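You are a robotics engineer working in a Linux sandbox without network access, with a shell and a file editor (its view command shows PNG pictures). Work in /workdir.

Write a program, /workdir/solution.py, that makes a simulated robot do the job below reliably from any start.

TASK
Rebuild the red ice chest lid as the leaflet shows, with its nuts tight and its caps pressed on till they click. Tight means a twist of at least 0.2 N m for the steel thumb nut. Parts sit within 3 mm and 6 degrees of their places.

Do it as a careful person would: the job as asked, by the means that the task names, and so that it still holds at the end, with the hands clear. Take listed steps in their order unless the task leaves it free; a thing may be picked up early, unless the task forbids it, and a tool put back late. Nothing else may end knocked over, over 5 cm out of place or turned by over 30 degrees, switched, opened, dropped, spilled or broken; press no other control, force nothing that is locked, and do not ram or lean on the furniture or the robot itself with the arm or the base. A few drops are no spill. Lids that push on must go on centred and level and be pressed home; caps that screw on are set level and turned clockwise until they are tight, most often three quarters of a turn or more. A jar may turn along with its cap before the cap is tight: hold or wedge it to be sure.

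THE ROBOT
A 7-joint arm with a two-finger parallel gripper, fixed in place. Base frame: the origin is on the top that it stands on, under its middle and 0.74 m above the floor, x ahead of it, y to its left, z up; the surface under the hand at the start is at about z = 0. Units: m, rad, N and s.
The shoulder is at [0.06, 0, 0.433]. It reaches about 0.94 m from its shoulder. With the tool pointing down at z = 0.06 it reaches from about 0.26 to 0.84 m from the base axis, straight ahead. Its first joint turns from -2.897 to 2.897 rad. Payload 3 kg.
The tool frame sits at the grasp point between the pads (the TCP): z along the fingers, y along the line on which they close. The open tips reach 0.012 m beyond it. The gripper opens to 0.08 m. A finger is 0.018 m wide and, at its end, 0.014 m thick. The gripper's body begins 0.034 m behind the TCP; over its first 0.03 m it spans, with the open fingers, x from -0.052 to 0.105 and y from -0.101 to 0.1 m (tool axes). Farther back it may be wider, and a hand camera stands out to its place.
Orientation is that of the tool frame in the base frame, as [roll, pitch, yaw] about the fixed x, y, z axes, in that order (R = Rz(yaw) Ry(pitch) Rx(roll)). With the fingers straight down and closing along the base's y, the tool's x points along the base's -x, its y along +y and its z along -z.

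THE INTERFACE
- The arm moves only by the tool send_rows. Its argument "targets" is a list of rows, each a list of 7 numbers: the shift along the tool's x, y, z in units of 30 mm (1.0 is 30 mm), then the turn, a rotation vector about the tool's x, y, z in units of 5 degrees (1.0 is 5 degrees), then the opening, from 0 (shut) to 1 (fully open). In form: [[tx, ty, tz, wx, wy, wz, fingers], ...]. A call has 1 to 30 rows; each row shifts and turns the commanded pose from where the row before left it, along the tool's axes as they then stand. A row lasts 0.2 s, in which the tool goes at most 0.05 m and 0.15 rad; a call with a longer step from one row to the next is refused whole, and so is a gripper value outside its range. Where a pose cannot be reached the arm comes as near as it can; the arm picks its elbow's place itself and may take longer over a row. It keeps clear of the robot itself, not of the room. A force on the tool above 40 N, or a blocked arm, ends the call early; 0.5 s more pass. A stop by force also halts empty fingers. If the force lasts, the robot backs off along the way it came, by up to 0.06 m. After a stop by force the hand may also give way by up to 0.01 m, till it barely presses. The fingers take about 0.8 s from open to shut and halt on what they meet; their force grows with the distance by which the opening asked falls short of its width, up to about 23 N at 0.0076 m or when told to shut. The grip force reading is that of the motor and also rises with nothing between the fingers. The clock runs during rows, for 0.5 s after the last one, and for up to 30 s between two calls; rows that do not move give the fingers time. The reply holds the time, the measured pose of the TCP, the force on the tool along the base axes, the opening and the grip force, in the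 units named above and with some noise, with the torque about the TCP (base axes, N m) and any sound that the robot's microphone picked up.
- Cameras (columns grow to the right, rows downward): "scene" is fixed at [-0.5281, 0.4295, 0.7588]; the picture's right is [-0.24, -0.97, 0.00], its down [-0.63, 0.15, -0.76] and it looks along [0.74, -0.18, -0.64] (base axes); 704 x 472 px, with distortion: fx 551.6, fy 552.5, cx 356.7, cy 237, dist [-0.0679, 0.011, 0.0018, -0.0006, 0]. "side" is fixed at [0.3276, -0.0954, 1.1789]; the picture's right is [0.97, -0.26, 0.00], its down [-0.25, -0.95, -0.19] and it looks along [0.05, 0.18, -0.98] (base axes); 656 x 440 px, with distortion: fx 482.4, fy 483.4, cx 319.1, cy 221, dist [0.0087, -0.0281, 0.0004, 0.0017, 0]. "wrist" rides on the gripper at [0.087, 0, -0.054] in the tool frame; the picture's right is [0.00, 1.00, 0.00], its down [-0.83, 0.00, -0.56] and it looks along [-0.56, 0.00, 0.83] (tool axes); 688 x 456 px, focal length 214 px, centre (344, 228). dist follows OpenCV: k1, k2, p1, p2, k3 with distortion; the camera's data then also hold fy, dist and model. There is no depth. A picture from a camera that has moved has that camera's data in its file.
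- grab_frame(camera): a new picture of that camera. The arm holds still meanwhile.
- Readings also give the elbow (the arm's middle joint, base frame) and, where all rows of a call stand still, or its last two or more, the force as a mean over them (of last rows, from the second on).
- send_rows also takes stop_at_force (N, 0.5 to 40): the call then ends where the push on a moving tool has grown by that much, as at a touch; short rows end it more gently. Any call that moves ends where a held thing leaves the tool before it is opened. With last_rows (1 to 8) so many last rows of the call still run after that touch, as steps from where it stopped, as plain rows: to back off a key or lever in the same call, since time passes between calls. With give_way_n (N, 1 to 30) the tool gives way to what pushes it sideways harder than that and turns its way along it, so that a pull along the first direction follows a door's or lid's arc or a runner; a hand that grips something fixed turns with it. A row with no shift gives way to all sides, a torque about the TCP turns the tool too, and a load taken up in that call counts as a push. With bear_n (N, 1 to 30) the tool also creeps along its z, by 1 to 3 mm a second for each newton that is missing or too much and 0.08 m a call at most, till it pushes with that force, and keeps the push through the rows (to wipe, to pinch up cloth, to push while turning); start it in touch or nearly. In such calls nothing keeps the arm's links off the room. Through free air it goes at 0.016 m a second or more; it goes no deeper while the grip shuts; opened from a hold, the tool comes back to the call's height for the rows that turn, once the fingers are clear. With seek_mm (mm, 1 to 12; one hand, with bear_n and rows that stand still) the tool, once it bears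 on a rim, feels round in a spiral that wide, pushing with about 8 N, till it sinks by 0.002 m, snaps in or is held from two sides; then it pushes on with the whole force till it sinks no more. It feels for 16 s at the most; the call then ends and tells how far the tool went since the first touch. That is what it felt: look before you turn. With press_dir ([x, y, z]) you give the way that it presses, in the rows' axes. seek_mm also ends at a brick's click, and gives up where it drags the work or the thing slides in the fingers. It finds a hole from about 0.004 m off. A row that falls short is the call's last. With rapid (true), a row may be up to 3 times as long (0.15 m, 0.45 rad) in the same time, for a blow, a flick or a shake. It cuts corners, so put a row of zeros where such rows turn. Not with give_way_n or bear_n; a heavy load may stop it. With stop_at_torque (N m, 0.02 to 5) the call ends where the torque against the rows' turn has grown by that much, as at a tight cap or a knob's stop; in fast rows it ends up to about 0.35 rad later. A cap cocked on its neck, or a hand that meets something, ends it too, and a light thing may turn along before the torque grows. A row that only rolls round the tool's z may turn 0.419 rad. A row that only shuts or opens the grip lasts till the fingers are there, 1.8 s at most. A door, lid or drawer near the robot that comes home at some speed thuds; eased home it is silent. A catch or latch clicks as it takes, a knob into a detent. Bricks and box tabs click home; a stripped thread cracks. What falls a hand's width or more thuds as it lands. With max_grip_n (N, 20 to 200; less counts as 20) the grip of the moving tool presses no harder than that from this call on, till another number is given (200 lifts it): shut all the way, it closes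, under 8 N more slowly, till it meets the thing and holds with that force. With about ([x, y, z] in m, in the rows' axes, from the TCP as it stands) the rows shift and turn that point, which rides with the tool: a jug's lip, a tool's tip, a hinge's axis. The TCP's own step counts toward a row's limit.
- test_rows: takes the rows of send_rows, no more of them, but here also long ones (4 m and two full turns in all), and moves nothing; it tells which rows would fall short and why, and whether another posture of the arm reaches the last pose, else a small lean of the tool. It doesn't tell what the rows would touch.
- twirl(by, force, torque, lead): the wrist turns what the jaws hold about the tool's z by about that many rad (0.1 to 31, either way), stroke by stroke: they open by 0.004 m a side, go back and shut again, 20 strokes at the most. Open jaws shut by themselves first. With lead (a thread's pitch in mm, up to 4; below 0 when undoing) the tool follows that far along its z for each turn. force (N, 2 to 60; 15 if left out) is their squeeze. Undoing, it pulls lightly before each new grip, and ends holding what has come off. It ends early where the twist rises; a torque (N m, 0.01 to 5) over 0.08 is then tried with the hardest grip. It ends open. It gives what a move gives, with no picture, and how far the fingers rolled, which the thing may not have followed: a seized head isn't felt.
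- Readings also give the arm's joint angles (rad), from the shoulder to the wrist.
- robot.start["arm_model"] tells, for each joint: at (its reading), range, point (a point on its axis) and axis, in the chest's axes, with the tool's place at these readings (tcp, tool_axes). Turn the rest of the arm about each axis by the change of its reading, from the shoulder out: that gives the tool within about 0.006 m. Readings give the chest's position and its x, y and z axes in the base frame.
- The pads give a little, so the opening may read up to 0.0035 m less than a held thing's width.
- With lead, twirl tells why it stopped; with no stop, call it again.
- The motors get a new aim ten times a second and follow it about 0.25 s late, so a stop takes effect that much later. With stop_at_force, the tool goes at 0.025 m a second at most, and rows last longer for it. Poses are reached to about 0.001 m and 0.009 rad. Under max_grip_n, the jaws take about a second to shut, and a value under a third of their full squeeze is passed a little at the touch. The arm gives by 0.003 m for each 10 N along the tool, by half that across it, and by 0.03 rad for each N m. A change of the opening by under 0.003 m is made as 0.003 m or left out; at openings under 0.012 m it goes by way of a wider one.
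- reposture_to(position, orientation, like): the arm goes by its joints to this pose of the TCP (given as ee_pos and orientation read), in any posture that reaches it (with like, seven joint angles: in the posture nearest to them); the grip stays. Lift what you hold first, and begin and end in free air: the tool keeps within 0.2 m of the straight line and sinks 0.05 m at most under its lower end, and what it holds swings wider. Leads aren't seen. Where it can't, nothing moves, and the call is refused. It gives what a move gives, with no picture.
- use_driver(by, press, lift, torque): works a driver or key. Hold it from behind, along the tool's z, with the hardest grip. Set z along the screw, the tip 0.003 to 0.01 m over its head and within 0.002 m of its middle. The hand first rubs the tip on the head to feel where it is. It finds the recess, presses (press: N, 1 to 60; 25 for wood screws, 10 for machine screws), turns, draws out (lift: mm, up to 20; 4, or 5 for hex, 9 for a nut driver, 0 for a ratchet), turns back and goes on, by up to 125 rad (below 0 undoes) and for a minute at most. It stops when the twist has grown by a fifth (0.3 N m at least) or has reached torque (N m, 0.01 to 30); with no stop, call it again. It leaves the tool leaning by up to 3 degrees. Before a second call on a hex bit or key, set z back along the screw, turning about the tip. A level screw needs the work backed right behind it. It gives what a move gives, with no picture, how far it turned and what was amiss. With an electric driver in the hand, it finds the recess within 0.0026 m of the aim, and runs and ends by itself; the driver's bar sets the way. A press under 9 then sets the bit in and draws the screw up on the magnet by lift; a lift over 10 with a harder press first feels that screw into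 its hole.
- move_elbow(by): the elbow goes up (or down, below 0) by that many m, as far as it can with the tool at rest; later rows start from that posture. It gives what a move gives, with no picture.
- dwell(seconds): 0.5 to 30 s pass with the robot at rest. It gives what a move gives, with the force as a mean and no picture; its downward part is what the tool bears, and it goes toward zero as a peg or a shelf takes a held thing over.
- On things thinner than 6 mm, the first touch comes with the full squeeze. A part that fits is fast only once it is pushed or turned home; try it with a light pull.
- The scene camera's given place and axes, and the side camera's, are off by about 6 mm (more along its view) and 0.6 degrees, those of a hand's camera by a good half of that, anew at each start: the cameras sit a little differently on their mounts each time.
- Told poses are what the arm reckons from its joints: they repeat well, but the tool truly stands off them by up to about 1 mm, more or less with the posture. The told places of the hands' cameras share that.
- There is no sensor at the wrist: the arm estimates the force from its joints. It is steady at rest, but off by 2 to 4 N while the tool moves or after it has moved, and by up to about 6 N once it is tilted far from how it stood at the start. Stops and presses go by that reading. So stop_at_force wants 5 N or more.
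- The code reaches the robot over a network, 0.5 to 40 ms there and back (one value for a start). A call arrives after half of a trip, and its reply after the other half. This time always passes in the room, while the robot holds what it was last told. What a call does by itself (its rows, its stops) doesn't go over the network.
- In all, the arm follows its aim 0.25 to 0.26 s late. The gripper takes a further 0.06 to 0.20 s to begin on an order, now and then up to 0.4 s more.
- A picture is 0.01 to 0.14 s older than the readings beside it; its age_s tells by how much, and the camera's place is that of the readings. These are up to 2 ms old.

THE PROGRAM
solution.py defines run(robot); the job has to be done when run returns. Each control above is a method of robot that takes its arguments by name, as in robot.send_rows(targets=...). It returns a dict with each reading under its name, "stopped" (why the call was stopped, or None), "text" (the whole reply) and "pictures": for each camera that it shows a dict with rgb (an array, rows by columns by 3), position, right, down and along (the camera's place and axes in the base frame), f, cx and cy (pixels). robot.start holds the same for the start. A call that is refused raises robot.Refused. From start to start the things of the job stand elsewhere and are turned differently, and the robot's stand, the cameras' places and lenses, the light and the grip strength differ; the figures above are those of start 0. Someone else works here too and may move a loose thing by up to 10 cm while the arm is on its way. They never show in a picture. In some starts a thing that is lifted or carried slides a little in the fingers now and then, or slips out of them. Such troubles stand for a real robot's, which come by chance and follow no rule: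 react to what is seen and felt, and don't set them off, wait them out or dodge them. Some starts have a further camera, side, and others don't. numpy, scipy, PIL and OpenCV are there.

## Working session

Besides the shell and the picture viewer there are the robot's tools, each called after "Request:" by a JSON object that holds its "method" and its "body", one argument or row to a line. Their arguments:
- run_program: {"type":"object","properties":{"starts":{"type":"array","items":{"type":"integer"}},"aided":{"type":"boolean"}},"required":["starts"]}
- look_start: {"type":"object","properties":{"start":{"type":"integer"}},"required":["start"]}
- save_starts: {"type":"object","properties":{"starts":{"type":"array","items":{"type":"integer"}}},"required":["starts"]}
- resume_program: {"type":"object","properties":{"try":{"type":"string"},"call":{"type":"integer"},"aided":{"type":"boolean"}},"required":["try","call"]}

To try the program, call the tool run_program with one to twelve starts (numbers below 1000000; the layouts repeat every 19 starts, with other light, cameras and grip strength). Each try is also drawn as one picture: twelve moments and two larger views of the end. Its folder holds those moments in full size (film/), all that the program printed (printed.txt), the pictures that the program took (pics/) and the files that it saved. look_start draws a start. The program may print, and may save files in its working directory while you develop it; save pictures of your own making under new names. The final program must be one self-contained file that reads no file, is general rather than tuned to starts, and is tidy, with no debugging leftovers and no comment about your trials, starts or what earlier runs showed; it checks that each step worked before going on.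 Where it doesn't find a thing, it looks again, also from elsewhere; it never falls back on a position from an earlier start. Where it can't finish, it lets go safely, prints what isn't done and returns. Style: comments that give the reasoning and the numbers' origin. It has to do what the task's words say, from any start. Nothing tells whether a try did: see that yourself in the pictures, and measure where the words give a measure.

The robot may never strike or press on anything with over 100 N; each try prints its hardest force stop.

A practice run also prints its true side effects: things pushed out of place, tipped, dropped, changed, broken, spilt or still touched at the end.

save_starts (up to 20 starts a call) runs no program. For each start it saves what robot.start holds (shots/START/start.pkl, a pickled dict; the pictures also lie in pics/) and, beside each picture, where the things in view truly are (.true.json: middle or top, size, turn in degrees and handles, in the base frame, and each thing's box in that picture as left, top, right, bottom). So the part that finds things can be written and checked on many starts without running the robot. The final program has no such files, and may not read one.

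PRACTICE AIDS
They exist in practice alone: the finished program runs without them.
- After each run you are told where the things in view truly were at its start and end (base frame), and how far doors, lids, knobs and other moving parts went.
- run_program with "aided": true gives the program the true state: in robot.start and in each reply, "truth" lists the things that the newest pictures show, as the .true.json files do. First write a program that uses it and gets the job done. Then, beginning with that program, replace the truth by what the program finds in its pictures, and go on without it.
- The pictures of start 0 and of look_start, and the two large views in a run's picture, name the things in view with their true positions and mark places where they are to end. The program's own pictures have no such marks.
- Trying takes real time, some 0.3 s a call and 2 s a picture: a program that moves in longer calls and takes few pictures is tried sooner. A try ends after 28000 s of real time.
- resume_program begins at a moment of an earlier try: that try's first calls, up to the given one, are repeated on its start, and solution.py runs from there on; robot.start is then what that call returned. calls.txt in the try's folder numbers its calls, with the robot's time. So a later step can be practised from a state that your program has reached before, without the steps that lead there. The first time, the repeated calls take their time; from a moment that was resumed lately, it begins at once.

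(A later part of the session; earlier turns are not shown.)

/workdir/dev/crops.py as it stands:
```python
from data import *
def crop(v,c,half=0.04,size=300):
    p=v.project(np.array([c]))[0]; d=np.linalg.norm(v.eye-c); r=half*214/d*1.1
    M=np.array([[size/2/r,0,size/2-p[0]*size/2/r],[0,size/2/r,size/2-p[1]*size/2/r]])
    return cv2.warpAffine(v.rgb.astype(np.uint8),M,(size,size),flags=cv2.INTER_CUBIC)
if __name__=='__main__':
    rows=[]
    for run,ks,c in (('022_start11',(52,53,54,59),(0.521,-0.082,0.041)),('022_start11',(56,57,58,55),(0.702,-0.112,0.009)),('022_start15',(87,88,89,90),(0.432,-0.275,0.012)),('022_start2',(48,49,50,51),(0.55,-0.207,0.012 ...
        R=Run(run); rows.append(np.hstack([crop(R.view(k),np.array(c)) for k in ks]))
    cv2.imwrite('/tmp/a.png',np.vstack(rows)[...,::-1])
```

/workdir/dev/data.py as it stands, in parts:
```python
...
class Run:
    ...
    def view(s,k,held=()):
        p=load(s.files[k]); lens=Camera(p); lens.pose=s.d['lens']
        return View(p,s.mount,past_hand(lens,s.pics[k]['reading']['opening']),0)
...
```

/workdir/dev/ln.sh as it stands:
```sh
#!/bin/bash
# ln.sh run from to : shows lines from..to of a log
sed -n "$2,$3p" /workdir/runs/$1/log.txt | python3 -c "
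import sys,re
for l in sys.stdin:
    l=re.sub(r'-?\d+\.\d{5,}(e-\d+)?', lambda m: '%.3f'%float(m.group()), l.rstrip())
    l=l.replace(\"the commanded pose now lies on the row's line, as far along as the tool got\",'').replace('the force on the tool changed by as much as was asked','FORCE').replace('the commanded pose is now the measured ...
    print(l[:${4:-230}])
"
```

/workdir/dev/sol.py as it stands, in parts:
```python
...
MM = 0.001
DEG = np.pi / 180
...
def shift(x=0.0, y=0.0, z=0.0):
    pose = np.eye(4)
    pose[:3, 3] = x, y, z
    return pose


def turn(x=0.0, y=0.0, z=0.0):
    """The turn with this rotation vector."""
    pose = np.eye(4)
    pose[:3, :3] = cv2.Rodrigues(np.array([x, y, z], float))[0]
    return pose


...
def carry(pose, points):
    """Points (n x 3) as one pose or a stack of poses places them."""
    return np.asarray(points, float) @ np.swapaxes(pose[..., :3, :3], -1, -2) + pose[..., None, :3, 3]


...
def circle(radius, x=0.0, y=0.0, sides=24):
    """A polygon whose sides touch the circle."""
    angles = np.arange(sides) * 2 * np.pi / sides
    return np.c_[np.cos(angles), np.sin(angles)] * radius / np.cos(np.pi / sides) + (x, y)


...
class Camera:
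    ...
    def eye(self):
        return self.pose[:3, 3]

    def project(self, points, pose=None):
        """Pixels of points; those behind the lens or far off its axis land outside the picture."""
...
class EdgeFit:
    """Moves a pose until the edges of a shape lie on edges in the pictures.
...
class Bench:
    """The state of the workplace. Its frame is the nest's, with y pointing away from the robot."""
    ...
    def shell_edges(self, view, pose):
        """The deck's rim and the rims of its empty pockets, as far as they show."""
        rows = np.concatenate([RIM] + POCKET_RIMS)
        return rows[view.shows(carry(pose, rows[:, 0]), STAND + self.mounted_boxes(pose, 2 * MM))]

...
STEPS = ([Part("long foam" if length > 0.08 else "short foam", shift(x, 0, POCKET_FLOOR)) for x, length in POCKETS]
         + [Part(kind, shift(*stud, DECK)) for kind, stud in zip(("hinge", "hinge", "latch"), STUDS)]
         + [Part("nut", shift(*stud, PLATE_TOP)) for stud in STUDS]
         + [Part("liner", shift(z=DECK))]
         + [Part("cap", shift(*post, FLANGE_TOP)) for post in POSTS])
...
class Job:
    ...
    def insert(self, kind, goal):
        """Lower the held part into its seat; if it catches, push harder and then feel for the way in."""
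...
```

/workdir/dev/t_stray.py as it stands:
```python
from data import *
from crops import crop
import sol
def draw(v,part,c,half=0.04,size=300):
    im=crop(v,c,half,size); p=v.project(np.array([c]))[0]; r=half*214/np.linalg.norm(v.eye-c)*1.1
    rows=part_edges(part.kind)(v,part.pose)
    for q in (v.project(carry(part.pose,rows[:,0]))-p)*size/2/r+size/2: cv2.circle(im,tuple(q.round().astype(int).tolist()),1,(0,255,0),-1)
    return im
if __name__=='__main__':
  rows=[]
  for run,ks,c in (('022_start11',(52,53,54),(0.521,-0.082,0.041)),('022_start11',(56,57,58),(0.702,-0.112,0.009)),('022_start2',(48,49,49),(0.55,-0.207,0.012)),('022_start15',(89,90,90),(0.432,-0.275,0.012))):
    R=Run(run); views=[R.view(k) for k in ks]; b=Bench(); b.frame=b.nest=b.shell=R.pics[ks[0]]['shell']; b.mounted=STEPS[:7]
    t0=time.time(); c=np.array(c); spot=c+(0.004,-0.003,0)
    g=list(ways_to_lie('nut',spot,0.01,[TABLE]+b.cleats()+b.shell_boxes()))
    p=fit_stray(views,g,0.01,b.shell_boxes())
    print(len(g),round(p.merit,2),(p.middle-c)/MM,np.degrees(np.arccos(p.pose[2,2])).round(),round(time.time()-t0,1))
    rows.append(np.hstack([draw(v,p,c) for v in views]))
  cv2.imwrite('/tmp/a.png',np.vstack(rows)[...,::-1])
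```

View /tmp/a.png

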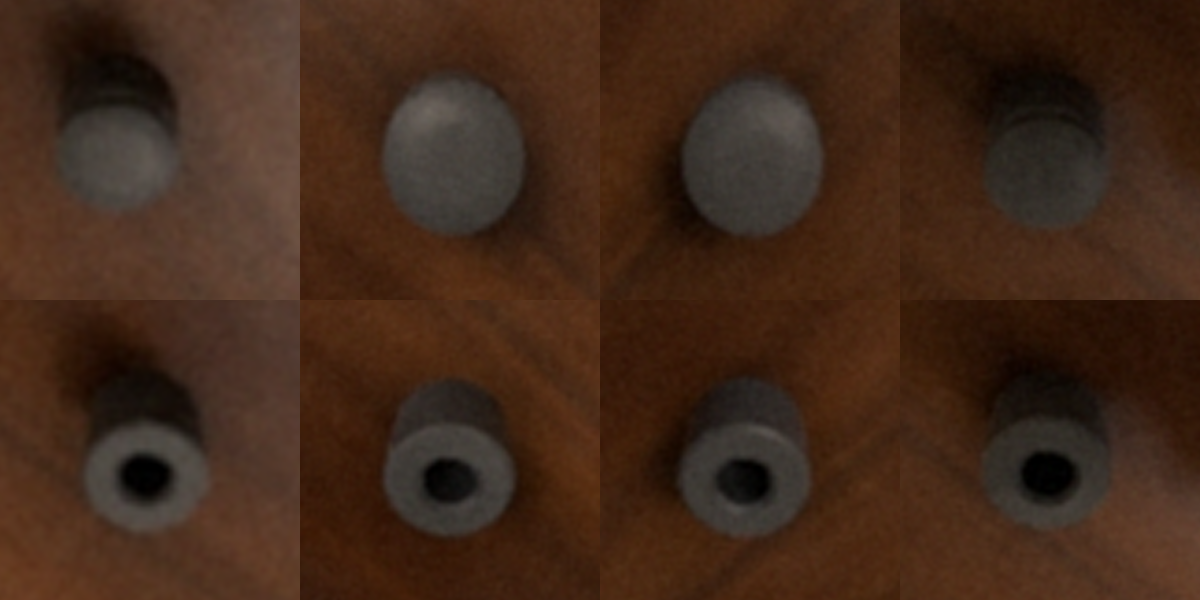

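```bash
cd /workdir; for r in 023_start2 023_start3 023_start9; do echo == $r; grep -h "# follow" runs/$r/log.txt | awk '{printf "%s/%s ", $3,$4}'; echo; grep -h "# shell" runs/$r/log.txt | awk '{printf "%s/%s ", $3,$4}'; echo; grep -h "# verify" runs/$r/log.txt | cut -c1-70 | tr '\n' ';'; echo; grep -h "# pressed" runs/$r/log.txt | cut -c10-60 | tr '\n' ';'; echo; done; bash dev/ln.sh 023_start2 1290 1352 200
```

```text
== 023_start2
0.88/500 0.78/378 0.88/371 0.75/268 0.74/207 0.75/208 0.78/202 0.67/159 0.67/159 0.8/383 0.88/191 0.82/179 0.8/173 0.79/172 0.69/149 0.69/149 0.82/358 0.59/87 0.59/87 0.8/266 0.63/93 0.64/94 0.8/267 0.73/108 0.81/121 0.87/126 0.66/95 0.66/95 0.82/269 0.77/111 
0.95/182 0.9/165 0.94/144 0.97/100 0.98/98 0.99/108 0.94/103 0.95/79 1.0/62 0.99/90 0.0/0 0.96/45 1.0/54 1.0/63 1.0/37 0.9/54 
# verify long foam 0.82 75 [ 0.38 -1.01] -0.7584360031529143;# verify short foam 0.56 52 [ 0.54 -1.78] -0.10968031405465942;# verify short foam 0.51 47 [-0.77 -1.22] 1.0752622797427929;# verify long foam 0.82 75 [-1.02 -1.06] -1.0515341926574746;# verify hinge 0.52 212 [0.48 0.36] -0.3985287871600037;# verify hinge 0.55 465 [1.17 0.1 ] 0.26051025252856896;# verify latch 0.77 297 [1.1  0.39] -0.20831857964407727;# verify liner 0.57 667 [ 0.76 -0.7 ] 0.028546836575771374;
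 [-0.02 -0.81 -1.2 ]; [-0.17 -0.46 -0.8 ]; [ 0.28 -0.15 -0.8 ]; [-0.17 -0.01 -0.4 ]; [ 0.3  -0.11  0.3 ]; [ 0.15 -0.34  0.01]; [-0.21 -0.26  0.3 ]; [0.36 0.07 0.4 ]; [0.26 0.32 0.1 ]; [0.   0.43 0.4 ]; [-0.25  0.6   1.2 ]; [ 0.93 -0.2   0.5 ]; [ 0.24 -0.23  1.8 ]; [ 0.87 -0.01  0.5 ]; [ 0.61 -0.69  0.2 ]; [ 0.81 -0.69  0.2 ];
== 023_start3
0.87/500 0.89/498 0.92/451 0.9/380 0.89/320 0.78/216 0.83/212 0.79/186 0.97/212 0.72/154 0.93/199 0.92/198 0.9/132 0.89/128 0.96/136 0.9/128 0.98/137 
0.85/228 0.98/177 0.96/176 0.97/145 0.98/88 1.0/63 1.0/51 0.93/104 0.92/60 0.98/52 0.98/45 1.0/47 0.96/47 1.0/59 1.0/50 0.95/57 1.0/55 
# verify long foam 0.93 86 [ 0.12 -0.26] -0.738559134494292;# verify short foam 0.88 65 [ 0.24 -0.3 ] 0.022294551841699546;# verify short foam 0.7 52 [-0.67  0.3 ] -0.7354448011786504;# verify long foam 0.87 80 [-0.05  0.09] -0.4468266088578389;# verify hinge 0.68 288 [-0.55 -0.06] -0.39824407554758373;# verify hinge 0.74 312 [-0.39 -0.54] -0.5452164073350136;# verify latch 0.74 293 [-0.05 -0.02] -0.42279251126209577;# verify liner 0.68 413 [ 1.35 -0.24] -0.20654763710576748;
 [ 0.07  0.51 -0.8 ]; [ 0.54  0.14 -0.7 ]; [ 0.01  0.23 -1.2 ]; [-0.3  -0.11 -0.8 ]; [-0.06  0.    0.2 ]; [0.21 0.07 0.3 ]; [0.08 0.53 0.2 ]; [0.05 0.3  0.3 ]; [0.18 0.03 0.4 ]; [ 0.52 -0.26  0.3 ]; [ 0.33 -0.62  1.09]; [-0.08  0.67  0.5 ]; [0.58 0.23 0.5 ]; [0.4  0.35 1.7 ]; [0.79 0.62 0.4 ];
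== 023_start9
0.83/465 0.87/488 0.86/415 0.93/388 0.85/301 0.79/218 0.74/189 0.84/196 0.97/206 0.81/175 0.94/208 0.83/178 0.9/153 0.85/131 0.9/150 0.78/109 0.9/142 0.81/108 
0.9/151 0.99/75 0.99/136 0.92/89 1.0/67 1.0/52 0.98/41 0.96/68 1.0/47 0.95/54 1.0/37 0.0/0 0.0/0 0.93/53 1.0/48 0.86/54 
# verify long foam 0.88 81 [1.46 0.41] -0.38668422623489046;# verify short foam 0.8 59 [1.04 1.19] 0.6558561042966544;# verify short foam 0.86 64 [-1.55  0.31] -0.24897587401053362;# verify long foam 0.91 84 [-0.32  0.36] -0.22543695651128845;# verify hinge 0.64 272 [0.15 0.3 ] 0.27219687447969115;# verify hinge 0.66 279 [0.43 0.33] -0.5018399294959353;# verify latch 0.58 232 [-0.57 -0.8 ] -0.3503113847247566;# verify liner 0.68 403 [0.25 0.04] 0.020706758550635907;
 [-0.02 -0.64 -0.4 ]; [-0.06  0.11 -0.6 ]; [ 0.32  0.17 -0.6 ]; [ 0.4  -0.44 -0.5 ]; [-0.08  0.02  0.1 ]; [ 0.3  -0.37  0.2 ]; [-0.47 -0.69  0.3 ]; [ 0.05 -0.23  0.1 ]; [-0.5  -0.53  0.09]; [-0.37  0.15  0.4 ]; [-0.59 -0.22  1.1 ]; [-0.18  3.57  0.37]; [-0.08 -0.32  0.3 ]; [0.47 0.3  0.4 ]; [1.05 0.03 0.3 ];
850 grab_frame pic 154
# follow 0.66 95 [ 0.51 -0.21] -0.041
# follow 0.66 95 [ 0.52 -0.21] -0.041
851 t1478 repo [0.439,-0.02,0.216] -> [0.439,-0.0206,0.2159] F [0.1,-1.8,-0.2] T [0.32,0.07,0.02] op 0.0799 0.1 q [-0.05,-0.02,0,2.79,0,0.37,1.52]
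852 grab_frame pic 155
853 t1484 repo [0.463,-0.115,0.216] -> [0.463,-0.1152,0.2161] F [1.2,-0.2,1.6] T [0.16,0.25,-0.02] op 0.0799 0.1 q [-0.23,0.07,-0.04,2.67,0.01,0.4,-2.38]
854 grab_frame pic 156
# follow 0.82 269 [ 0.32 -0.18] 0.013
# TRUTH press cap [0.25 1.74 9.  ] 49.0 0 [0.03,0.047]
# ===== cap cpu 219
# pick cap at [   0. -180.    0.] cost 0.3 price 0.0 lean 0
855 t1489 rows [0,0,0,0,0,0,31.5,1] -> [0.463,-0.1152,0.2161] F [1.08,-0.2,1.56] T [0.16,0.24,-0.02] op 0.0313 0.0
856 t1490 repo [0.31,-0.197,0.096] -> [0.3099,-0.1976,0.0965] F [0.4,-0.2,0.6] T [0.04,0,-0.04] op 0.0313 0.1 q [-0.67,0.39,-0.01,2.88,-0.04,-0.13,-2.47]
857 grab_frame pic 157
# inspect [('cap',0.73,37)] [-0.61  0.93  0.  ]
858 t1491 rows [-1.1,0.4,40,0,0,0,31.5,2] -> [0.3093,-0.1967,0.0564] F [-0.4,-1.2,-0.2] T [0.18,-0.03,0.0] op 0.0313 0.0
859 t1493 rows [0,0,35.0,0,0,0,31.5,2] 6 -> [0.31,-0.1967,0.0207] F [0,-1.6,2.3] T [0.19,-0.12,0.06] op 0.0313 0.1
860 t1494 rows [0,0,0,0,0,0,0,1] 200 -> [0.31,-0.1967,0.0207] F [0.05,-1.6,2.27] T [0.2,-0.1,0.04] op 0.017 25.4
861 t1495 rows [0,0,-50,0,0,0,0,3] -> [0.3091,-0.1962,0.071] F [0.2,-0.9,-1.3] T [0.23,-0.01,-0.04] op 0.017 24.8
   inhand [ 0.1  0.1 -0.2] yaw 45.3 tilt 180
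862 t1499 rows [38.2,-246.0,-33.7,0.1,0.2,-13.8,0,14] -> [0.5507,-0.1431,0.104] F [-1.8,-1.8,-0.4] T [0.26,-0.21,-0.06] op 0.0167 24.8
   inhand [-0.1  0.6  2.8] yaw 44.5 tilt 180
863 grab_frame pic 158
# shell 0.9 54 [ 2.34 -0.38  0.07  1.2 ] [0.31 0.24 0.33 2.1 ]
864 t1500 rows [1.4,-1.9,36.0,0,0,-0.1,0,3] -> [0.5529,-0.1437,0.068] F [-0.2,-0.9,0.3] T [0.01,-0.07,0.04] op 0.0167 24.8
   inhand [0.6 0.1 2.8] yaw 44.4 tilt 180
865 t1501 rows [0,0,14.0,0,0,0,0,5] 6 -> [0.5532,-0.144,0.0641] F [0.4,-1.9,1.5] T [0.09,0.05,0.04] op 0.0167 25.2 <<stopped in row 4: FORCE; >>
   inhand [0.2 0.2 2.9] yaw 44.4 tilt 180
# down [ 0.62 -0.28 10.4 ]
866 t1502 rows [0,0,-2.0,0,0,0,0,1] -> [0.5521,-0.1442,0.0649] F [0,-1.7,-0.2] T [0.17,-0.12,-0.05] op 0.0167 25.1
   inhand [0.1 0.  2.7] yaw 44.5 tilt 180
867 t1503 rows [0,0,12.4,0,0,0,0,5] 10 -> [0.5529,-0.1442,0.064] F [0,-2.4,1.3] T [0.26,-0.2,0.09] op 0.0167 25.4 <<stopped in row 4: FORCE; >>
   inhand [ 0.1 -0.2  2.8] yaw 44.5 tilt 180
# down [ 0.32 -0.48 10.3 ]
868 t1520 rows [0,0,0,0,0,0,0,5] 10 3 [-0.004,0.002,1.0] -> [0.555,-0.1421,0.0638] F [-0.71,-1.39,7.74] T [0.2,-0.22,0.07] op 0.0167 25.0 <<the tool went since the first touch: [0.002,0.0022,-0.0001]>
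   inhand [ 0.2 -0.   2.6] yaw 44.5 tilt 180
# down [ 2.42  1.62 10.1 ]
869 t1532 rows [0,0,0,0,0,0,0,5] 10 6 [-0.006,0.001,1.0] -> [0.5631,-0.1448,0.0533] F [0.51,-0.1,6.99] T [0.18,-0.19,0.08] op 0.0167 24.7 <<the tool went since the first touch: [0.008,-0.0028,-0.0104]
   inhand [0.4 0.2 2.1] yaw 45.0 tilt 179
# down [10.52 -1.08 -0.4 ]
870 t1533 rows [0,0,-1.2,0,0,0,0,1] -> [0.5631,-0.1451,0.0543] F [0.3,-0.4,-0.7] T [0.18,-0.1,0.09] op 0.0167 25.0
   inhand [0.1 0.  3.1] yaw 45.0 tilt 179
871 t1534 rows [0,0,0,0,0,0,23.5,1] -> [0.5631,-0.1451,0.0542] F [-0.12,-0.35,-0.62] T [0.17,-0.1,0.09] op 0.0235 0.0
   inhand [0.1 0.  3. ] yaw 45.0 tilt 180
872 t1535 rows [0.1,0,-15.5,0,0,0,23.5,1] -> [0.5628,-0.1448,0.0701] F [-0.9,0.2,-2.2] T [0.22,-0.14,-0.1] op 0.0235 0.0
873 t1536 rows [0,0,0,0,0,0,0,1] -> [0.5629,-0.1448,0.07] F [-0.77,0.19,-2.04] T [0.2,-0.13,-0.09] op 0.0 19.5
874 t1536 rows [0,0,0,0,0,0,0,1] -> [0.5629,-0.1448,0.07] F [-0.77,0.19,-2.05] T [0.19,-0.13,-0.09] op 0.0 19.2
875 t1539 rows [-0.1,0,20.6,0,0,0,0,11] 25 -> [0.5637,-0.1455,0.0592] F [-0.2,-0.8,1.3] T [0.19,0.03,0.28] op 0.0 18.8 <<stopped in row 11: FORCE; >>
# pressed [ 0.61 -0.69  0.2 ]
876 t1542 rows [-0.1,0,13.8,0,0,0,0,7] 35.0 -> [0.5639,-0.1455,0.0592] F [-1.3,-0.9,1.6] T [0.16,-0.13,0.05] op 0.0 19.1 <<stopped in row 7: FORCE; >>
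# pressed [ 0.81 -0.69  0.2 ]
877 t1542 rows [0,0,-10.8,0,0,0,0,2] -> [0.5625,-0.1447,0.0693] F [0.1,-0.5,-0.4] T [0.23,-0.05,0.03] op 0.0 20.4
878 t1544 rows [0,0,0,0,0,0,25.5,1] -> [0.5626,-0.1447,0.0693] F [0.04,-0.52,-0.21] T [0.22,-0.07,0.01] op 0.0258 0.0
879 t1544 rows [-7.2,10.7,-33.7,0,-0.1,-0.4,25.5,2] -> [0.5502,-0.1432,0.1026] F [0.1,-1.1,-0.8] T [0.2,-0.02,0.05] op 0.0258 0.1
880 t1546 rows [0,0,0,0,0,0,80,1] -> [0.5501,-0.1432,0.1029] F [-0.02,-1.08,-0.4] T [0.14,-0.17,0.04] op 0.0799 0.1
881 t1549 repo [0.424,-0.079,0.155] -> [0.4236,-0.0785,0.1548] F [0.5,-2.4,-0.3] T [0.34,0.07,0.03] op 0.0799 0.0 q [-0.22,0.19,0.01,2.79,0.01,0.16,-0.74]
882 grab_frame pic 159
883 t1551 repo [0.367,-0.196,0.119] -> [0.3676,-0.1961,0.1186] F [0.1,0.8,1.1] T [-0.14,0.01,0.12] op 0.0799 0.1 q [-0.66,0.4,-0.1,2.55,1.15,0.8,0.26]
884 grab_frame pic 160
# follow 0.77 111 [-0.88  0.94] -0.285
# TRUTH press cap [10.95  7.82  9.  ] 73.0 180 [0.03,0.047]
885 t1552 rows [0,0,0,0,0,0,80,1] -> [0.3674,-0.196,0.1186] F [0.09,0.83,1.04] T [-0.15,0.02,0.15] op 0.0799 0.1
886 t1554 repo [0.468,-0.086,0.288] -> [0.4675,-0.0857,0.288] F [0.3,-0.7,-0.5] T [0.14,0.03,0.03] op 0.0799 0.1 q [-0.28,-0.14,0.07,2.66,0.02,0.63,0.3]
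```

```bash
cd /workdir; n=$(wc -l < runs/023_start3/log.txt); grep -n "pick lid" runs/023_start3/log.txt; s=$(grep -n "pick lid" runs/023_start3/log.txt | head -1 | cut -d: -f1); bash dev/ln.sh 023_start3 $s $((s+95)) 200
```

```text
1340:# pick lid at [425.41 -37.61   0.  ] cost 1.7 price 0.5 lean 0  
# pick lid at [425.41 -37.61   0.  ] cost 1.7 price 0.5 lean 0
843 t1247 rows [0,0,0,0,0,0,80,1] -> [0.4551,0.2205,0.1636] F [-2.43,0.89,2.75] T [0.05,-0.44,0.12] op 0.0796 0.0 <<stops so far: 1,the hardest at 40 N>>
844 t1248 repo [0.435,0.221,0.129] -> [0.4346,0.221,0.129] F [-0.1,-0.6,3.6] T [0.25,-0.15,0.09] op 0.0796 0.1 q [0.54,0.38,0,2.57,0.02,0.2,-2.35] <<stops so far: 1,the hardest at 40 N>>
845 grab_frame pic 177
# shell 1.0 55 [-0.25 -0.09  0.35 -1.34] [0.13 0.28 0.22 2.  ]
846 t1250 rows [-0.2,0.1,40,0,0,0.1,80,2] -> [0.434,0.2212,0.0891] F [-0.6,0.1,4.6] T [0.05,-0.27,0.06] op 0.0796 0.0 <<stops so far: 1,the hardest at 40 N>>
847 t1251 rows [0,0,35.0,0,0,0,80,2] 6 -> [0.4349,0.2214,0.0547] F [-1.8,-0.1,5.3] T [0.17,-0.49,0.09] op 0.0796 0.0 <<stops so far: 1,the hardest at 40 N>>
848 t1253 rows [0,0,0,0,0,0,0,1] 200 -> [0.4345,0.2209,0.0547] F [-1.52,-0.11,7.55] T [1.55,0.11,0.43] op 0.0715 41.9 <<stops so far: 1,the hardest at 40 N>>
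849 t1254 rows [0,0,-50,0,0,0,0,3] -> [0.4341,0.2203,0.1038] F [-0.2,1.0,-9.0] T [0.03,-0.28,0.03] op 0.0718 41.9 <<stops so far: 1,the hardest at 40 N>>
   inhand [ 2.8 -0.9  7.6] yaw 0.6 tilt 0
850 t1256 rows [-0.4,1.1,-29.5,0,-0.2,0.2,0,2] -> [0.4332,0.2197,0.1335] F [-0.6,0.8,-9.3] T [0.06,-0.14,-0.02] op 0.0718 42.1 <<stops so far: 1,the hardest at 40 N>>
   inhand [ 2.8 -0.5  7.3] yaw 0.6 tilt 0
851 t1262 rows [-306.1,-345.9,-31.9,-1.4,-4.0,-105.4,0,26] -> [0.0181,0.3488,0.1835] F [-0.5,0.2,-7.1] T [0.12,-0.26,0.21] op 0.0718 42.0 <<stops so far: 1,the hardest at 40 N>>
   inhand [ 2.4 -1.2  7.3] yaw 0.4 tilt 0
852 t1265 rows [-0.5,0.5,69.9,0,0,0,0,6] -> [0.0174,0.3482,0.1135] F [-0.7,0,-6.7] T [0.21,-0.34,-0.01] op 0.0718 42.4 <<stops so far: 1,the hardest at 40 N>>
   inhand [ 2.8 -0.5  7.3] yaw 1.0 tilt 0
853 t1270 rows [-79.9,0.4,45.2,0,0,0,0,8] 15 -> [0.0177,0.2682,0.0694] F [-0.6,1.9,-8.5] T [-0.04,-0.27,0.01] op 0.0718 42.0 <<stops so far: 1,the hardest at 40 N>>
   inhand [ 3.8 -0.8  7.2] yaw 1.0 tilt 0
854 t1271 rows [0,0,0,0,0,0,0,1] -> [0.0176,0.2684,0.0695] F [-0.66,1.95,-8.46] T [-0.06,-0.29,0.01] op 0.0718 41.8 <<stops so far: 1,the hardest at 40 N>>
   inhand [ 3.6 -0.7  7.3] yaw 1.1 tilt 0
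855 t1272 rows [0,0,6.0,0,0,0,0,3] 6 -> [0.018,0.2685,0.069] F [-1.0,-0.4,-7.2] T [0.18,-0.28,0.13] op 0.0718 42.3 <<stops so far: 1,the hardest at 40 N | stopped in row 2: FORCE; >>
   inhand [ 2.5 -1.1  7.8] yaw 1.0 tilt 0
856 t1273 rows [0,0,6.3,0,0,0,0,3] 6 -> [0.0159,0.2688,0.0685] F [-1.0,1.0,-6.8] T [0.07,-0.25,0.03] op 0.0718 42.4 <<stops so far: 2,the hardest at 40 N | stopped in row 3: the force on the tool pass
   inhand [ 3.3 -1.1  7.3] yaw 1.0 tilt 1
857 t1274 rows [0,0,-1.2,0,0,0,0,1] -> [0.0175,0.2691,0.0695] F [-1.8,-0.2,-8.9] T [0.2,-0.44,0.04] op 0.0718 42.0 <<stops so far: 2,the hardest at 40 N>>
   inhand [ 2.9 -0.6  7.3] yaw 0.1 tilt 1
858 t1274 rows [0,0,0,0,0,0,76.0,1] -> [0.0166,0.2693,0.0691] F [-2.08,-0.44,-1.53] T [0.19,-0.24,0.07] op 0.0759 0.8 <<stops so far: 2,the hardest at 40 N>>
   inhand [  0.7  -1.7 -10.1] yaw 0.1 tilt 4
859 t1277 rows [79.6,1.2,-44.2,0.3,0,0.3,76.0,9] -> [0.0186,0.3485,0.114] F [-0.7,0.2,0.9] T [0.08,-0.26,-0.01] op 0.0757 0.0 <<stops so far: 2,the hardest at 40 N>>
860 t1278 rows [0,0,0,0,0,0,0,1] -> [0.0186,0.3486,0.1139] F [-0.76,0.34,1.08] T [0.08,-0.28,0.01] op 0.0 32.8 <<stops so far: 2,the hardest at 40 N>>
861 t1282 repo [0.01,0.414,0.08] -> [0.0097,0.4137,0.0792] F [-0.5,-0.4,0.1] T [0.25,-0.21,0.19] op 0.0 32.0 q [1.61,0.61,0.06,2.22,0.02,0.83,0.08] <<stops so far: 2,the hardest at 40 N>>
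862 t1284 rows [-25.0,0,43.3,0,0,0,0,3] 10 -> [0.01,0.4163,0.0519] F [-0.7,1.6,4.9] T [0.29,-0.35,0.34] op 0.0 32.9 <<stops so far: 2,the hardest at 40 N | stopped in row 3: FORCE; >>
##  the fingers did not get down beside the lid; trying again
863 t1285 rows [14.0,0,-24.2,0,0,0,0,5] -> [0.0105,0.4191,0.048] F [-1.9,1.1,4.4] T [0.07,-0.4,0.26] op 0.0001 0.0 <<stops so far: 3,the hardest at 47 N | stopped in row 3: the force on the tool passe
864 t1287 rows [0,0,0,0,0,0,80,1] -> [0.0112,0.4192,0.0477] F [0.4,0.04,6.4] T [0.16,-0.42,0.44] op 0.0792 0.1 <<stops so far: 3,the hardest at 47 N>>
865 t1288 rows [0,0,0,0,0,0,0,1] -> [0.01,0.4188,0.0461] F [-0.66,-0.04,2.51] T [0.23,-0.19,0.21] op 0.0 31.3 <<stops so far: 3,the hardest at 47 N>>
866 t1289 repo [0.01,0.414,0.08] -> [0.0097,0.4141,0.0796] F [-0.3,0.8,1.4] T [0.18,-0.28,0.16] op 0.0 31.8 q [1.59,0.61,0.08,2.22,0.01,0.83,0.09] <<stops so far: 3,the hardest at 47 N>>
867 t1291 rows [-25.0,0,43.3,0,0,0,0,3] 10 -> [0.01,0.416,0.0474] F [-1.2,1.8,5.0] T [0.26,-0.41,0.41] op 0.0 32.0 <<stops so far: 3,the hardest at 47 N | stopped in row 3: FORCE; >>
##  the fingers did not get down beside the lid; trying again
868 t1292 rows [16.2,0,-28.1,0,0,0,0,4] -> [0.0097,0.4137,0.0792] F [-0.9,0.3,-0.7] T [0.11,-0.22,0.13] op 0.0 32.2 <<stops so far: 3,the hardest at 47 N>>
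869 t1294 rows [0,0,0,0,0,0,80,1] -> [0.0097,0.4137,0.079] F [-1.23,0.38,-0.68] T [0.12,-0.24,0.16] op 0.0798 0.0 <<stops so far: 3,the hardest at 47 N>>
870 t1295 rows [0,0,0,0,0,0,0,1] -> [0.0097,0.4137,0.079] F [-1.36,0.4,-0.69] T [0.11,-0.24,0.16] op 0.0 28.7 <<stops so far: 3,the hardest at 47 N>>
871 t1296 repo [0.01,0.414,0.08] -> [0.0097,0.4137,0.079] F [-1.3,0.5,-0.7] T [0.11,-0.24,0.16] op 0.0 28.9 q [1.57,0.62,0.09,2.22,-0.01,0.83,0.1] <<stops so far: 3,the hardest at 47 N>>
872 t1299 rows [-25.0,0,43.3,0,0,0,0,3] 10 -> [0.0101,0.4141,0.0303] F [-1.7,0.9,1.4] T [0.2,-0.34,0.23] op 0.0 29.2 <<stops so far: 3,the hardest at 47 N>>
873 t1302 rows [39.0,0,22.5,0,0,0,0,12] 18 -> [0.0094,0.3717,0.0302] F [-2.1,7.0,2.9] T [0.19,-0.27,0.3] op 0.0 29.4 <<stops so far: 3,the hardest at 47 N>>
874 t1304 rows [-14.0,0,-65.8,0,0,0,0,6] -> [0.0104,0.4145,0.0801] F [0.4,-0.1,-0.6] T [0.13,-0.16,0.1] op 0.0 29.4 <<stops so far: 3,the hardest at 47 N>>
875 t1307 repo [0.121,0.362,0.124] -> [0.1209,0.362,0.124] F [-1.9,2.9,-0.5] T [-0.19,-0.25,0.33] op 0.0 29.0 q [0.84,0.42,0.41,2.5,0.22,0.7,0.28] <<stops so far: 3,the hardest at 47 N>>
876 t1309 repo [0.213,0.26,0.15] -> [0.2133,0.2592,0.1501] F [-1.4,3.0,0.5] T [-0.03,-0.35,0.3] op 0.0 28.9 q [0.13,0.23,0.71,2.78,0.44,0.59,0.44] <<stops so far: 3,the hardest at 47 N>>
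877 t1310 repo [0.213,0.26,0.08] -> [0.2134,0.2599,0.0796] F [-0.3,1.2,1.8] T [0.09,-0.36,0.25] op 0.0 28.9 q [0.25,0.52,0.54,2.71,0.29,0.37,0.48] <<stops so far: 3,the hardest at 47 N>>
878 t1313 rows [-25.0,0,43.3,0,0,0,0,3] 10 -> [0.2131,0.2595,0.03] F [-1.2,1.4,1.7] T [0.1,-0.36,0.23] op 0.0 28.9 <<stops so far: 3,the hardest at 47 N>>
879 t1316 rows [39.0,0,22.5,0,0,0,0,12] 18 -> [0.1707,0.2604,0.0296] F [8.1,0.5,1.3] T [0.2,-0.29,0.15] op 0.0 29.0 <<stops so far: 3,the hardest at 47 N>>
880 t1318 rows [-14.0,0,-65.8,0,0,0,0,6] -> [0.2133,0.2592,0.0796] F [-0.6,0.9,-0.8] T [0.18,-0.24,0.06] op 0.0 28.6 <<stops so far: 3,the hardest at 47 N>>
881 t1319 rows [0,0,0,0,0,0,80,1] -> [0.2133,0.2593,0.0794] F [-0.6,0.96,-0.71] T [0.17,-0.26,0.06] op 0.08 0.0 <<stops so far: 3,the hardest at 47 N>>
882 t1322 repo [0.129,0.344,0.093] -> [0.1294,0.3446,0.0934] F [-0.7,1.9,0.1] T [0.11,-0.38,0.33] op 0.08 0.0 q [0.94,0.52,0.3,2.45,0.16,0.75,0.28] <<stops so far: 3,the hardest at 47 N>>
883 t1324 repo [0.01,0.399,0.14] -> [0.0096,0.3987,0.14] F [0.3,1.2,0.9] T [0.16,-0.18,0.15] op 0.08 0.2 q [1.58,0.52,0.08,2.18,0.02,1.14,0.08] <<stops so far: 3,the hardest at 47 N>>
884 t1325 repo [0.01,0.399,0.11] -> [0.0098,0.399,0.1099] F [-1.2,-0.4,1.6] T [0.22,-0.23,0.35] op 0.08 0.0 q [1.58,0.6,0.09,2.16,0.02,1.09,0.09] <<stops so far: 3,the hardest at 47 N>>
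885 grab_frame pic 178
886 t1330 repo [0.009,0.289,0.116] -> [0.0092,0.2896,0.1158] F [-2.0,1.6,1.9] T [0.05,-0.41,0.28] op 0.08 0.1 q [1.59,0.27,0.12,2.78,0.03,0.44,-3.03] <<stops so far: 3,the hardest at 47 N>>
887 grab_frame pic 179
# home 0.64 89 [-0.95  0.97 -2.52 39.19 -3.44  7.46]
##  the lid does not lie in its nest; trying again
888 t1331 rows [0,0,0,0,0,0,80,1] -> [0.0092,0.2895,0.1157] F [-1.89,1.47,1.87] T [0.05,-0.4,0.27] op 0.08 0.1 <<stops so far: 3,the hardest at 47 N>>
889 t1332 rows [0,0,0,0,0,0,0,1] -> [0.0092,0.2895,0.1157] F [-1.91,1.48,1.86] T [0.06,-0.4,0.28] op 0.0 23.1 <<stops so far: 3,the hardest at 47 N>>
890 t1338 repo [0.01,0.414,0.08] -> [0.0101,0.4145,0.0801] F [-0.6,0,2.7] T [0.34,-0.3,0.23] op 0.0 23.1 q [1.61,0.61,0.06,2.22,0.02,0.83,0.08] <<stops so far: 3,the hardest at 47 N>>
891 t1340 rows [-25.0,0,43.3,0,0,0,0,3] 10 -> [0.0098,0.4144,0.0304] F [-1.1,0,2.7] T [0.25,-0.2,0.24] op 0.0 23.0 <<stops so far: 3,the hardest at 47 N>>
892 t1343 rows [39.0,0,22.5,0,0,0,0,12] 18 -> [0.0098,0.3711,0.0302] F [-0.5,4.8,0.7] T [0.03,-0.22,0.15] op 0.0 23.0 <<stops so far: 3,the hardest at 47 N>>
893 t1345 rows [-14.0,0,-65.8,0,0,0,0,6] -> [0.01,0.4142,0.0796] F [-1.8,0.2,-0.6] T [0.08,-0.31,0.19] op 0.0 23.0 <<stops so far: 3,the hardest at 47 N>>
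894 t1348 repo [0.122,0.362,0.124] -> [0.122,0.3621,0.124] F [-3.0,1.5,0.1] T [-0.02,-0.52,0.31] op 0.0 22.7 q [0.84,0.42,0.41,2.5,0.21,0.7,0.28] <<stops so far: 3,the hardest at 47 N>>
895 t1350 repo [0.213,0.26,0.15] -> [0.213,0.2596,0.1501] F [-1.3,1.3,0.1] T [0.01,-0.36,0.18] op 0.0 23.3 q [0.14,0.23,0.71,2.78,0.45,0.58,0.44] <<stops so far: 3,the hardest at 47 N>>
896 t1351 repo [0.213,0.26,0.08] -> [0.2139,0.2599,0.0798] F [-1.6,1.6,2.6] T [0.02,-0.54,0.28] op 0.0 22.8 q [0.26,0.52,0.53,2.7,0.29,0.38,0.49] <<stops so far: 3,the hardest at 47 N>>
897 t1353 rows [-25.0,0,43.3,0,0,0,0,3] 10 -> [0.2132,0.2592,0.0305] F [-1.0,1.7,2.8] T [-0.06,-0.46,0.13] op 0.0 22.4 <<stops so far: 3,the hardest at 47 N>>
898 t1356 rows [39.0,0,22.5,0,0,0,0,12] 18 -> [0.171,0.2609,0.0303] F [6.1,-0.1,1.1] T [0.29,-0.38,0.07] op 0.0 23.9 <<stops so far: 3,the hardest at 47 N>>
899 t1358 rows [-14.0,0,-65.8,0,0,0,0,6] -> [0.2134,0.2595,0.0793] F [-1.8,1.3,0.3] T [0.08,-0.4,0.13] op 0.0 23.2 <<stops so far: 3,the hardest at 47 N>>
900 t1360 rows [0,0,0,0,0,0,80,1] -> [0.2134,0.2596,0.0792] F [-1.95,1.33,0.22] T [0.08,-0.42,0.13] op 0.08 0.1 <<stops so far: 3,the hardest at 47 N>>
901 t1363 repo [0.129,0.344,0.092] -> [0.1297,0.3442,0.0927] F [-1.4,-0.7,-0.4] T [0.25,-0.29,0.19] op 0.08 0.1 q [0.93,0.52,0.3,2.44,0.16,0.75,0.28] <<stops so far: 3,the hardest at 47 N>>
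902 t1365 repo [0.01,0.399,0.14] -> [0.0097,0.3987,0.1404] F [-0.4,0.3,0.0] T [0.06,-0.27,0.25] op 0.08 0.1 q [1.58,0.52,0.09,2.18,0.02,1.14,0.08] <<stops so far: 3,the hardest at 47 N>>
903 t1366 repo [0.01,0.399,0.11] -> [0.0107,0.3989,0.1101] F [-1.2,-0.1,1.8] T [0.33,-0.27,0.28] op 0.08 0.0 q [1.58,0.6,0.09,2.16,0.01,1.09,0.08] <<stops so far: 3,the hardest at 47 N>>
904 grab_frame pic 180
905 t1371 repo [0.009,0.289,0.116] -> [0.0091,0.2899,0.1155] F [-0.7,1.8,2.0] T [0.08,-0.26,0.07] op 0.08 0.0 q [1.6,0.27,0.12,2.78,0.04,0.43,-3.04] <<stops so far: 3,the hardest at 47 N>>
906 grab_frame pic 181
# home 0.61 85 [-1.34  0.73 -2.26 36.98 -4.58  2.47]
##  the lid does not lie in its nest; trying again
907 t1372 rows [0,0,0,0,0,0,80,1] -> [0.0091,0.29,0.1154] F [-0.71,1.82,2.1] T [0.07,-0.24,0.07] op 0.08 0.2 <<stops so far: 3,the hardest at 47 N>>
908 t1373 repo [-0.012,0.318,0.283] -> [-0.0118,0.3185,0.2838] F [0.1,0.8,1.3] T [0.1,-0.24,0.01] op 0.08 0.1 q [1.86,-0.22,-0.03,2.7,-0.11,1.0,-3.33] <<stops so far: 3,the hardest at 47 N>>
909 grab_frame pic 182
```

```bash
cd /workdir; grep -n "#" runs/023_start2/log.txt | grep -v "follow\|turns\|last look\|hardship\|down \[" | sed -n 25,110p | cut -c1-190
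```

```text
169:# inspect [('short foam', 0.97, 76), ('long foam', 0.53, 51)] [0.94 0.53 0.  ]
184:# shell 0.94 144 [-0.5  -0.47  0.26 -4.07] [0.1  0.1  0.11 0.81]
201:# pressed [ 0.28 -0.15 -0.8 ]
211:# verify short foam 0.51 47 [-0.77 -1.22] 1.0752622797427929
212:# TRUTH short foam block [ 0.98  0.07 15.  ] 134.0 0 [0.008, 0.038]
213:# ===== long foam cpu 29
214:# pick long foam at [-48. 178.   0.] cost 2.7 price 1.8 lean 0  
218:# inspect [('long foam', 0.99, 95), ('short foam', 0.68, 53)] [-0.08  0.15  0.  ]
233:# shell 0.97 100 [ 1.07  0.56  0.31 -1.4 ] [0.14 0.16 0.14 1.35]
250:# pressed [-0.17 -0.01 -0.4 ]
260:# verify long foam 0.82 75 [-1.02 -1.06] -1.0515341926574746
261:# TRUTH long foam block [-0.02  0.87 15.  ] 134.0 0 [0.008, 0.038]
262:# ===== hinge cpu 31
263:# pick hinge at [344.   2.   0.] cost 0.7 price 0.0 lean 0  
267:# inspect [('hinge', 0.83, 166), ('hinge', 0.36, 76), ('latch', 0.31, 57), ('latch', 0.59, 112)] [-0.18  1.04  0.  ]
277:##  the arm was stopped on its way: stopped in row 8: the held thing left the tool; the commanded pose is now the measured one; trying again
288:# spot [ 0.65 -0.17  0.01] 0.32
295:# studied hinge [ 0.64 -0.18  0.03] 0.46 tilt 87.47740966670587
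301:# pick hinge at [225.56  82.35  25.55] cost 10.1 price 1.0 lean 15 rough awry
305:# inspect [('hinge', 0.39, 47)] [-1.11 -0.12  0.  ]
310:##  the fingers closed to 0 mm on the hinge; trying again
320:# spot [ 0.65 -0.17  0.01] 0.31
327:# studied hinge [ 0.66 -0.16  0.02] 0.38 tilt 88.51070923557995
328:# spot [ 0.68 -0.2   0.01] 0.23
335:# studied hinge [ 0.67 -0.2   0.01] 0.56 tilt 1.8205859611017932
342:# listed [('hinge', [0.637, -0.219], 0.46), ('nut', [0.595, -0.165], 0.72), ('nut', [0.673, -0.06], 0.71)]
343:# pick hinge at [252.41  65.35   7.7 ] cost 2.3 price 1.6 lean 1 rough awry
347:# inspect [('hinge', 0.81, 161)] [ 0.58 -0.4   0.  ]
372:# spot [ 0.68 -0.17  0.01] 0.7
379:# studied hinge [ 0.68 -0.16  0.01] 0.65 tilt 0.0
380:# pick hinge at [239.76 118.88   0.  ] cost 0.6 price 0.0 lean 0  
384:# inspect [('hinge', 0.75, 157)] [ 1.15 -0.28  0.  ]
399:# shell 0.98 98 [-0.18 -0.87  0.69 -2.64] [0.24 0.3  0.17 1.63]
416:# pressed [ 0.3  -0.11  0.3 ]
426:# verify hinge 0.52 212 [0.48 0.36] -0.3985287871600037
427:# TRUTH hinge leaf [-0.09  7.62  6.  ] -45.0 0 [0.026, 0.038]
428:# ===== hinge cpu 131
433:# inspect [('hinge', 0.73, 165), ('hinge', 0.43, 95), ('latch', 0.45, 96), ('latch', 0.57, 120)] [-0.71 -0.11  0.  ]
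447:# listed [('hinge', [0.852, -0.092], 0.83)]
448:# pick hinge at [305.54 280.04   0.  ] cost 2.9 price 1.8 lean 30  
453:# inspect [('hinge', 0.88, 156), ('hinge', 0.48, 92), ('latch', 0.45, 70), ('latch', 0.56, 87)] [-0.17 -0.01  0.  ]
476:# shell 0.99 108 [ 0.32  0.13 -0.04 -1.27] [0.14 0.18 0.11 1.22]
493:# pressed [ 0.15 -0.34  0.01]
509:# verify hinge 0.55 465 [1.17 0.1 ] 0.26051025252856896
510:# TRUTH hinge leaf [-0.17  9.47  6.  ] -45.0 0 [0.026, 0.038]
511:# ===== latch cpu 140
514:# inspect [('hinge', 0.3, 63), ('hinge', 0.2, 40), ('latch', 0.18, 34), ('latch', 0.21, 41)] [ 8.57 -2.99  0.  ]
515:##  the hinge is not where it was seen; trying again
523:# listed [('latch', [0.65, -0.204], 0.68), ('nut', [0.538, -0.269], 0.79), ('nut', [0.593, -0.166], 0.58)]
524:# pick latch at [242.86  57.47   0.  ] cost 0.5 price 0.0 lean 0  
528:# inspect [('latch', 0.78, 144), ('hinge', 0.36, 73), ('hinge', 0.47, 97), ('latch', 0.37, 71)] [-0.01 -0.91  0.  ]
543:# shell 0.94 103 [ 0.77 -0.72  0.57 -0.58] [0.19 0.18 0.14 1.68]
560:# pressed [-0.21 -0.26  0.3 ]
570:# verify latch 0.77 297 [1.1  0.39] -0.20831857964407727
571:# TRUTH latch catch [  1.3  -10.59   8.  ] -45.0 0 [0.026, 0.041]
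572:# ===== nut cpu 145
573:# pick nut at [210.86 -68.53   0.  ] cost 0.6 price 0.0 lean 0  
577:# inspect [('nut', 0.65, 60), ('cap', 0.33, 17)] [ 1.76 -0.54  0.  ]
583:##  the nut slipped out of the fingers; trying again
594:# spot [ 0.54 -0.27  0.01] 0.6
601:# studied nut [ 0.54 -0.27  0.01] 0.7 tilt 3.7236051570677926
607:# pick nut at [212.14 -67.85   0.  ] cost 0.6 price 0.0 lean 0  
611:# inspect [('nut', 0.66, 61)] [-0.31 -0.41  0.  ]
620:# shell 0.95 79 [-1.   -0.79 -0.42  2.71] [0.19 0.16 0.17 1.31]
631:# room -205.00000000000003 85.00000000000001
728:# pressed [0.36 0.07 0.4 ]
738:# TRUTH steel thumb nut [-1.06 -0.55  9.  ] 77.0 0 [0.034, 0.052]
739:# ===== nut cpu 155
740:# pick nut at [176.86  43.47   0.  ] cost 0.5 price 0.0 lean 0  
744:# inspect [('nut', 0.6, 55), ('cap', 0.31, 16)] [0.88 0.17 0.  ]
753:# shell 1.0 62 [-0.09  0.8   0.14 -0.58] [0.26 0.46 0.22 2.7 ]
764:# room -200.0 90.00000000000001
826:# pressed [0.26 0.32 0.1 ]
836:# TRUTH steel thumb nut [-0.08  1.04  9.  ] 109.0 0 [0.034, 0.052]
837:# ===== nut cpu 157
838:# pick nut at [156.86 175.47   0.  ] cost 0.6 price 0.0 lean 0  
842:# inspect [('nut', 0.7, 64), ('cap', 0.27, 14)] [-0.05 -0.35  0.  ]
853:# shell 0.99 90 [ 0.4  -0.74  0.35 -1.82] [0.17 0.19 0.2  1.53]
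864:# room -170.0 120.00000000000001
941:# pressed [0.   0.43 0.4 ]
957:# TRUTH steel thumb nut [0.75 0.59 9.  ] -60.0 0 [0.034, 0.052]
958:# ===== liner cpu 164
959:# pick liner at [-290.   74.    0.] cost 0.7 price 0.0 lean 0  
963:# inspect [('liner', 0.79, 119)] [-0.48 -0.27  0.  ]
976:# shell 0.0 0 [0. 0. 0. 0.] [ 2.5   2.5   0.5  17.45]
997:# pressed [-0.25  0.6   1.2 ]
```

```bash
cd /workdir/dev; cat > /tmp/h.py <<'EOF'
import sys; sys.path.insert(0,'/workdir/dev')
from t_stray import *
R=Run('023_start3'); e=R.d['end']
b=Bench(); b.frame=e['frame']; b.nest=b.shell=e['nest']; b.mounted=STEPS
ims=[]
for ks in ((178,179),(180,181)):
    views=[R.view(k) for k in ks]
    for off in (np.eye(4),shift(0,0.008,0.006)@turn(x=3.5*DEG),shift(0.008,0,0.006)@turn(y=-2.3*DEG),shift(0,-0.008,-0.006)@turn(x=-3.5*DEG),shift(-0.008,0,-0.006)@turn(y=2.3*DEG)):
        start=b.nest@off
        fit=EdgeFit(views,b.shell_edges,start,(2.5*MM,2.5*MM,0,0,0,1*DEG),bright=True)
        print(ks,round(fit.support,2),fit.count,fit.change*fit.spread/MM)
for k in (178,179):
    v=R.view(k); im=cv2.resize(v.rgb.astype(np.uint8),None,fx=1.3,fy=1.3)
    rows=b.shell_edges(v,b.nest)
    for q in v.project(carry(b.nest,rows[:,0]))*1.3: cv2.circle(im,tuple(q.round().astype(int).tolist()),1,(0,255,0),-1)
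    ims.append(im)
cv2.imwrite('/tmp/a.png',np.vstack(ims)[...,::-1])
EOF
python3 /tmp/h.py
```

```text
(178, 179) 0.6 85 [-0.69 -0.32  3.15]
(178, 179) 0.36 49 [-0.65 -3.4   9.17]
(178, 179) 0.17 19 [ 0.46  1.47 15.44]
(178, 179) 0.28 35 [-0.59  2.94  9.31]
(178, 179) 0.25 36 [  4.44   0.35 -11.92]
(180, 181) 0.65 93 [-0.84 -0.67  2.34]
(180, 181) 0.07 9 [ 0.6   2.3  -0.34]
(180, 181) 0.18 21 [-0.03  1.17 10.74]
(180, 181) 0.35 39 [0.07 2.67 0.05]
(180, 181) 0.2 29 [  0.37  -0.16 -11.86]
```

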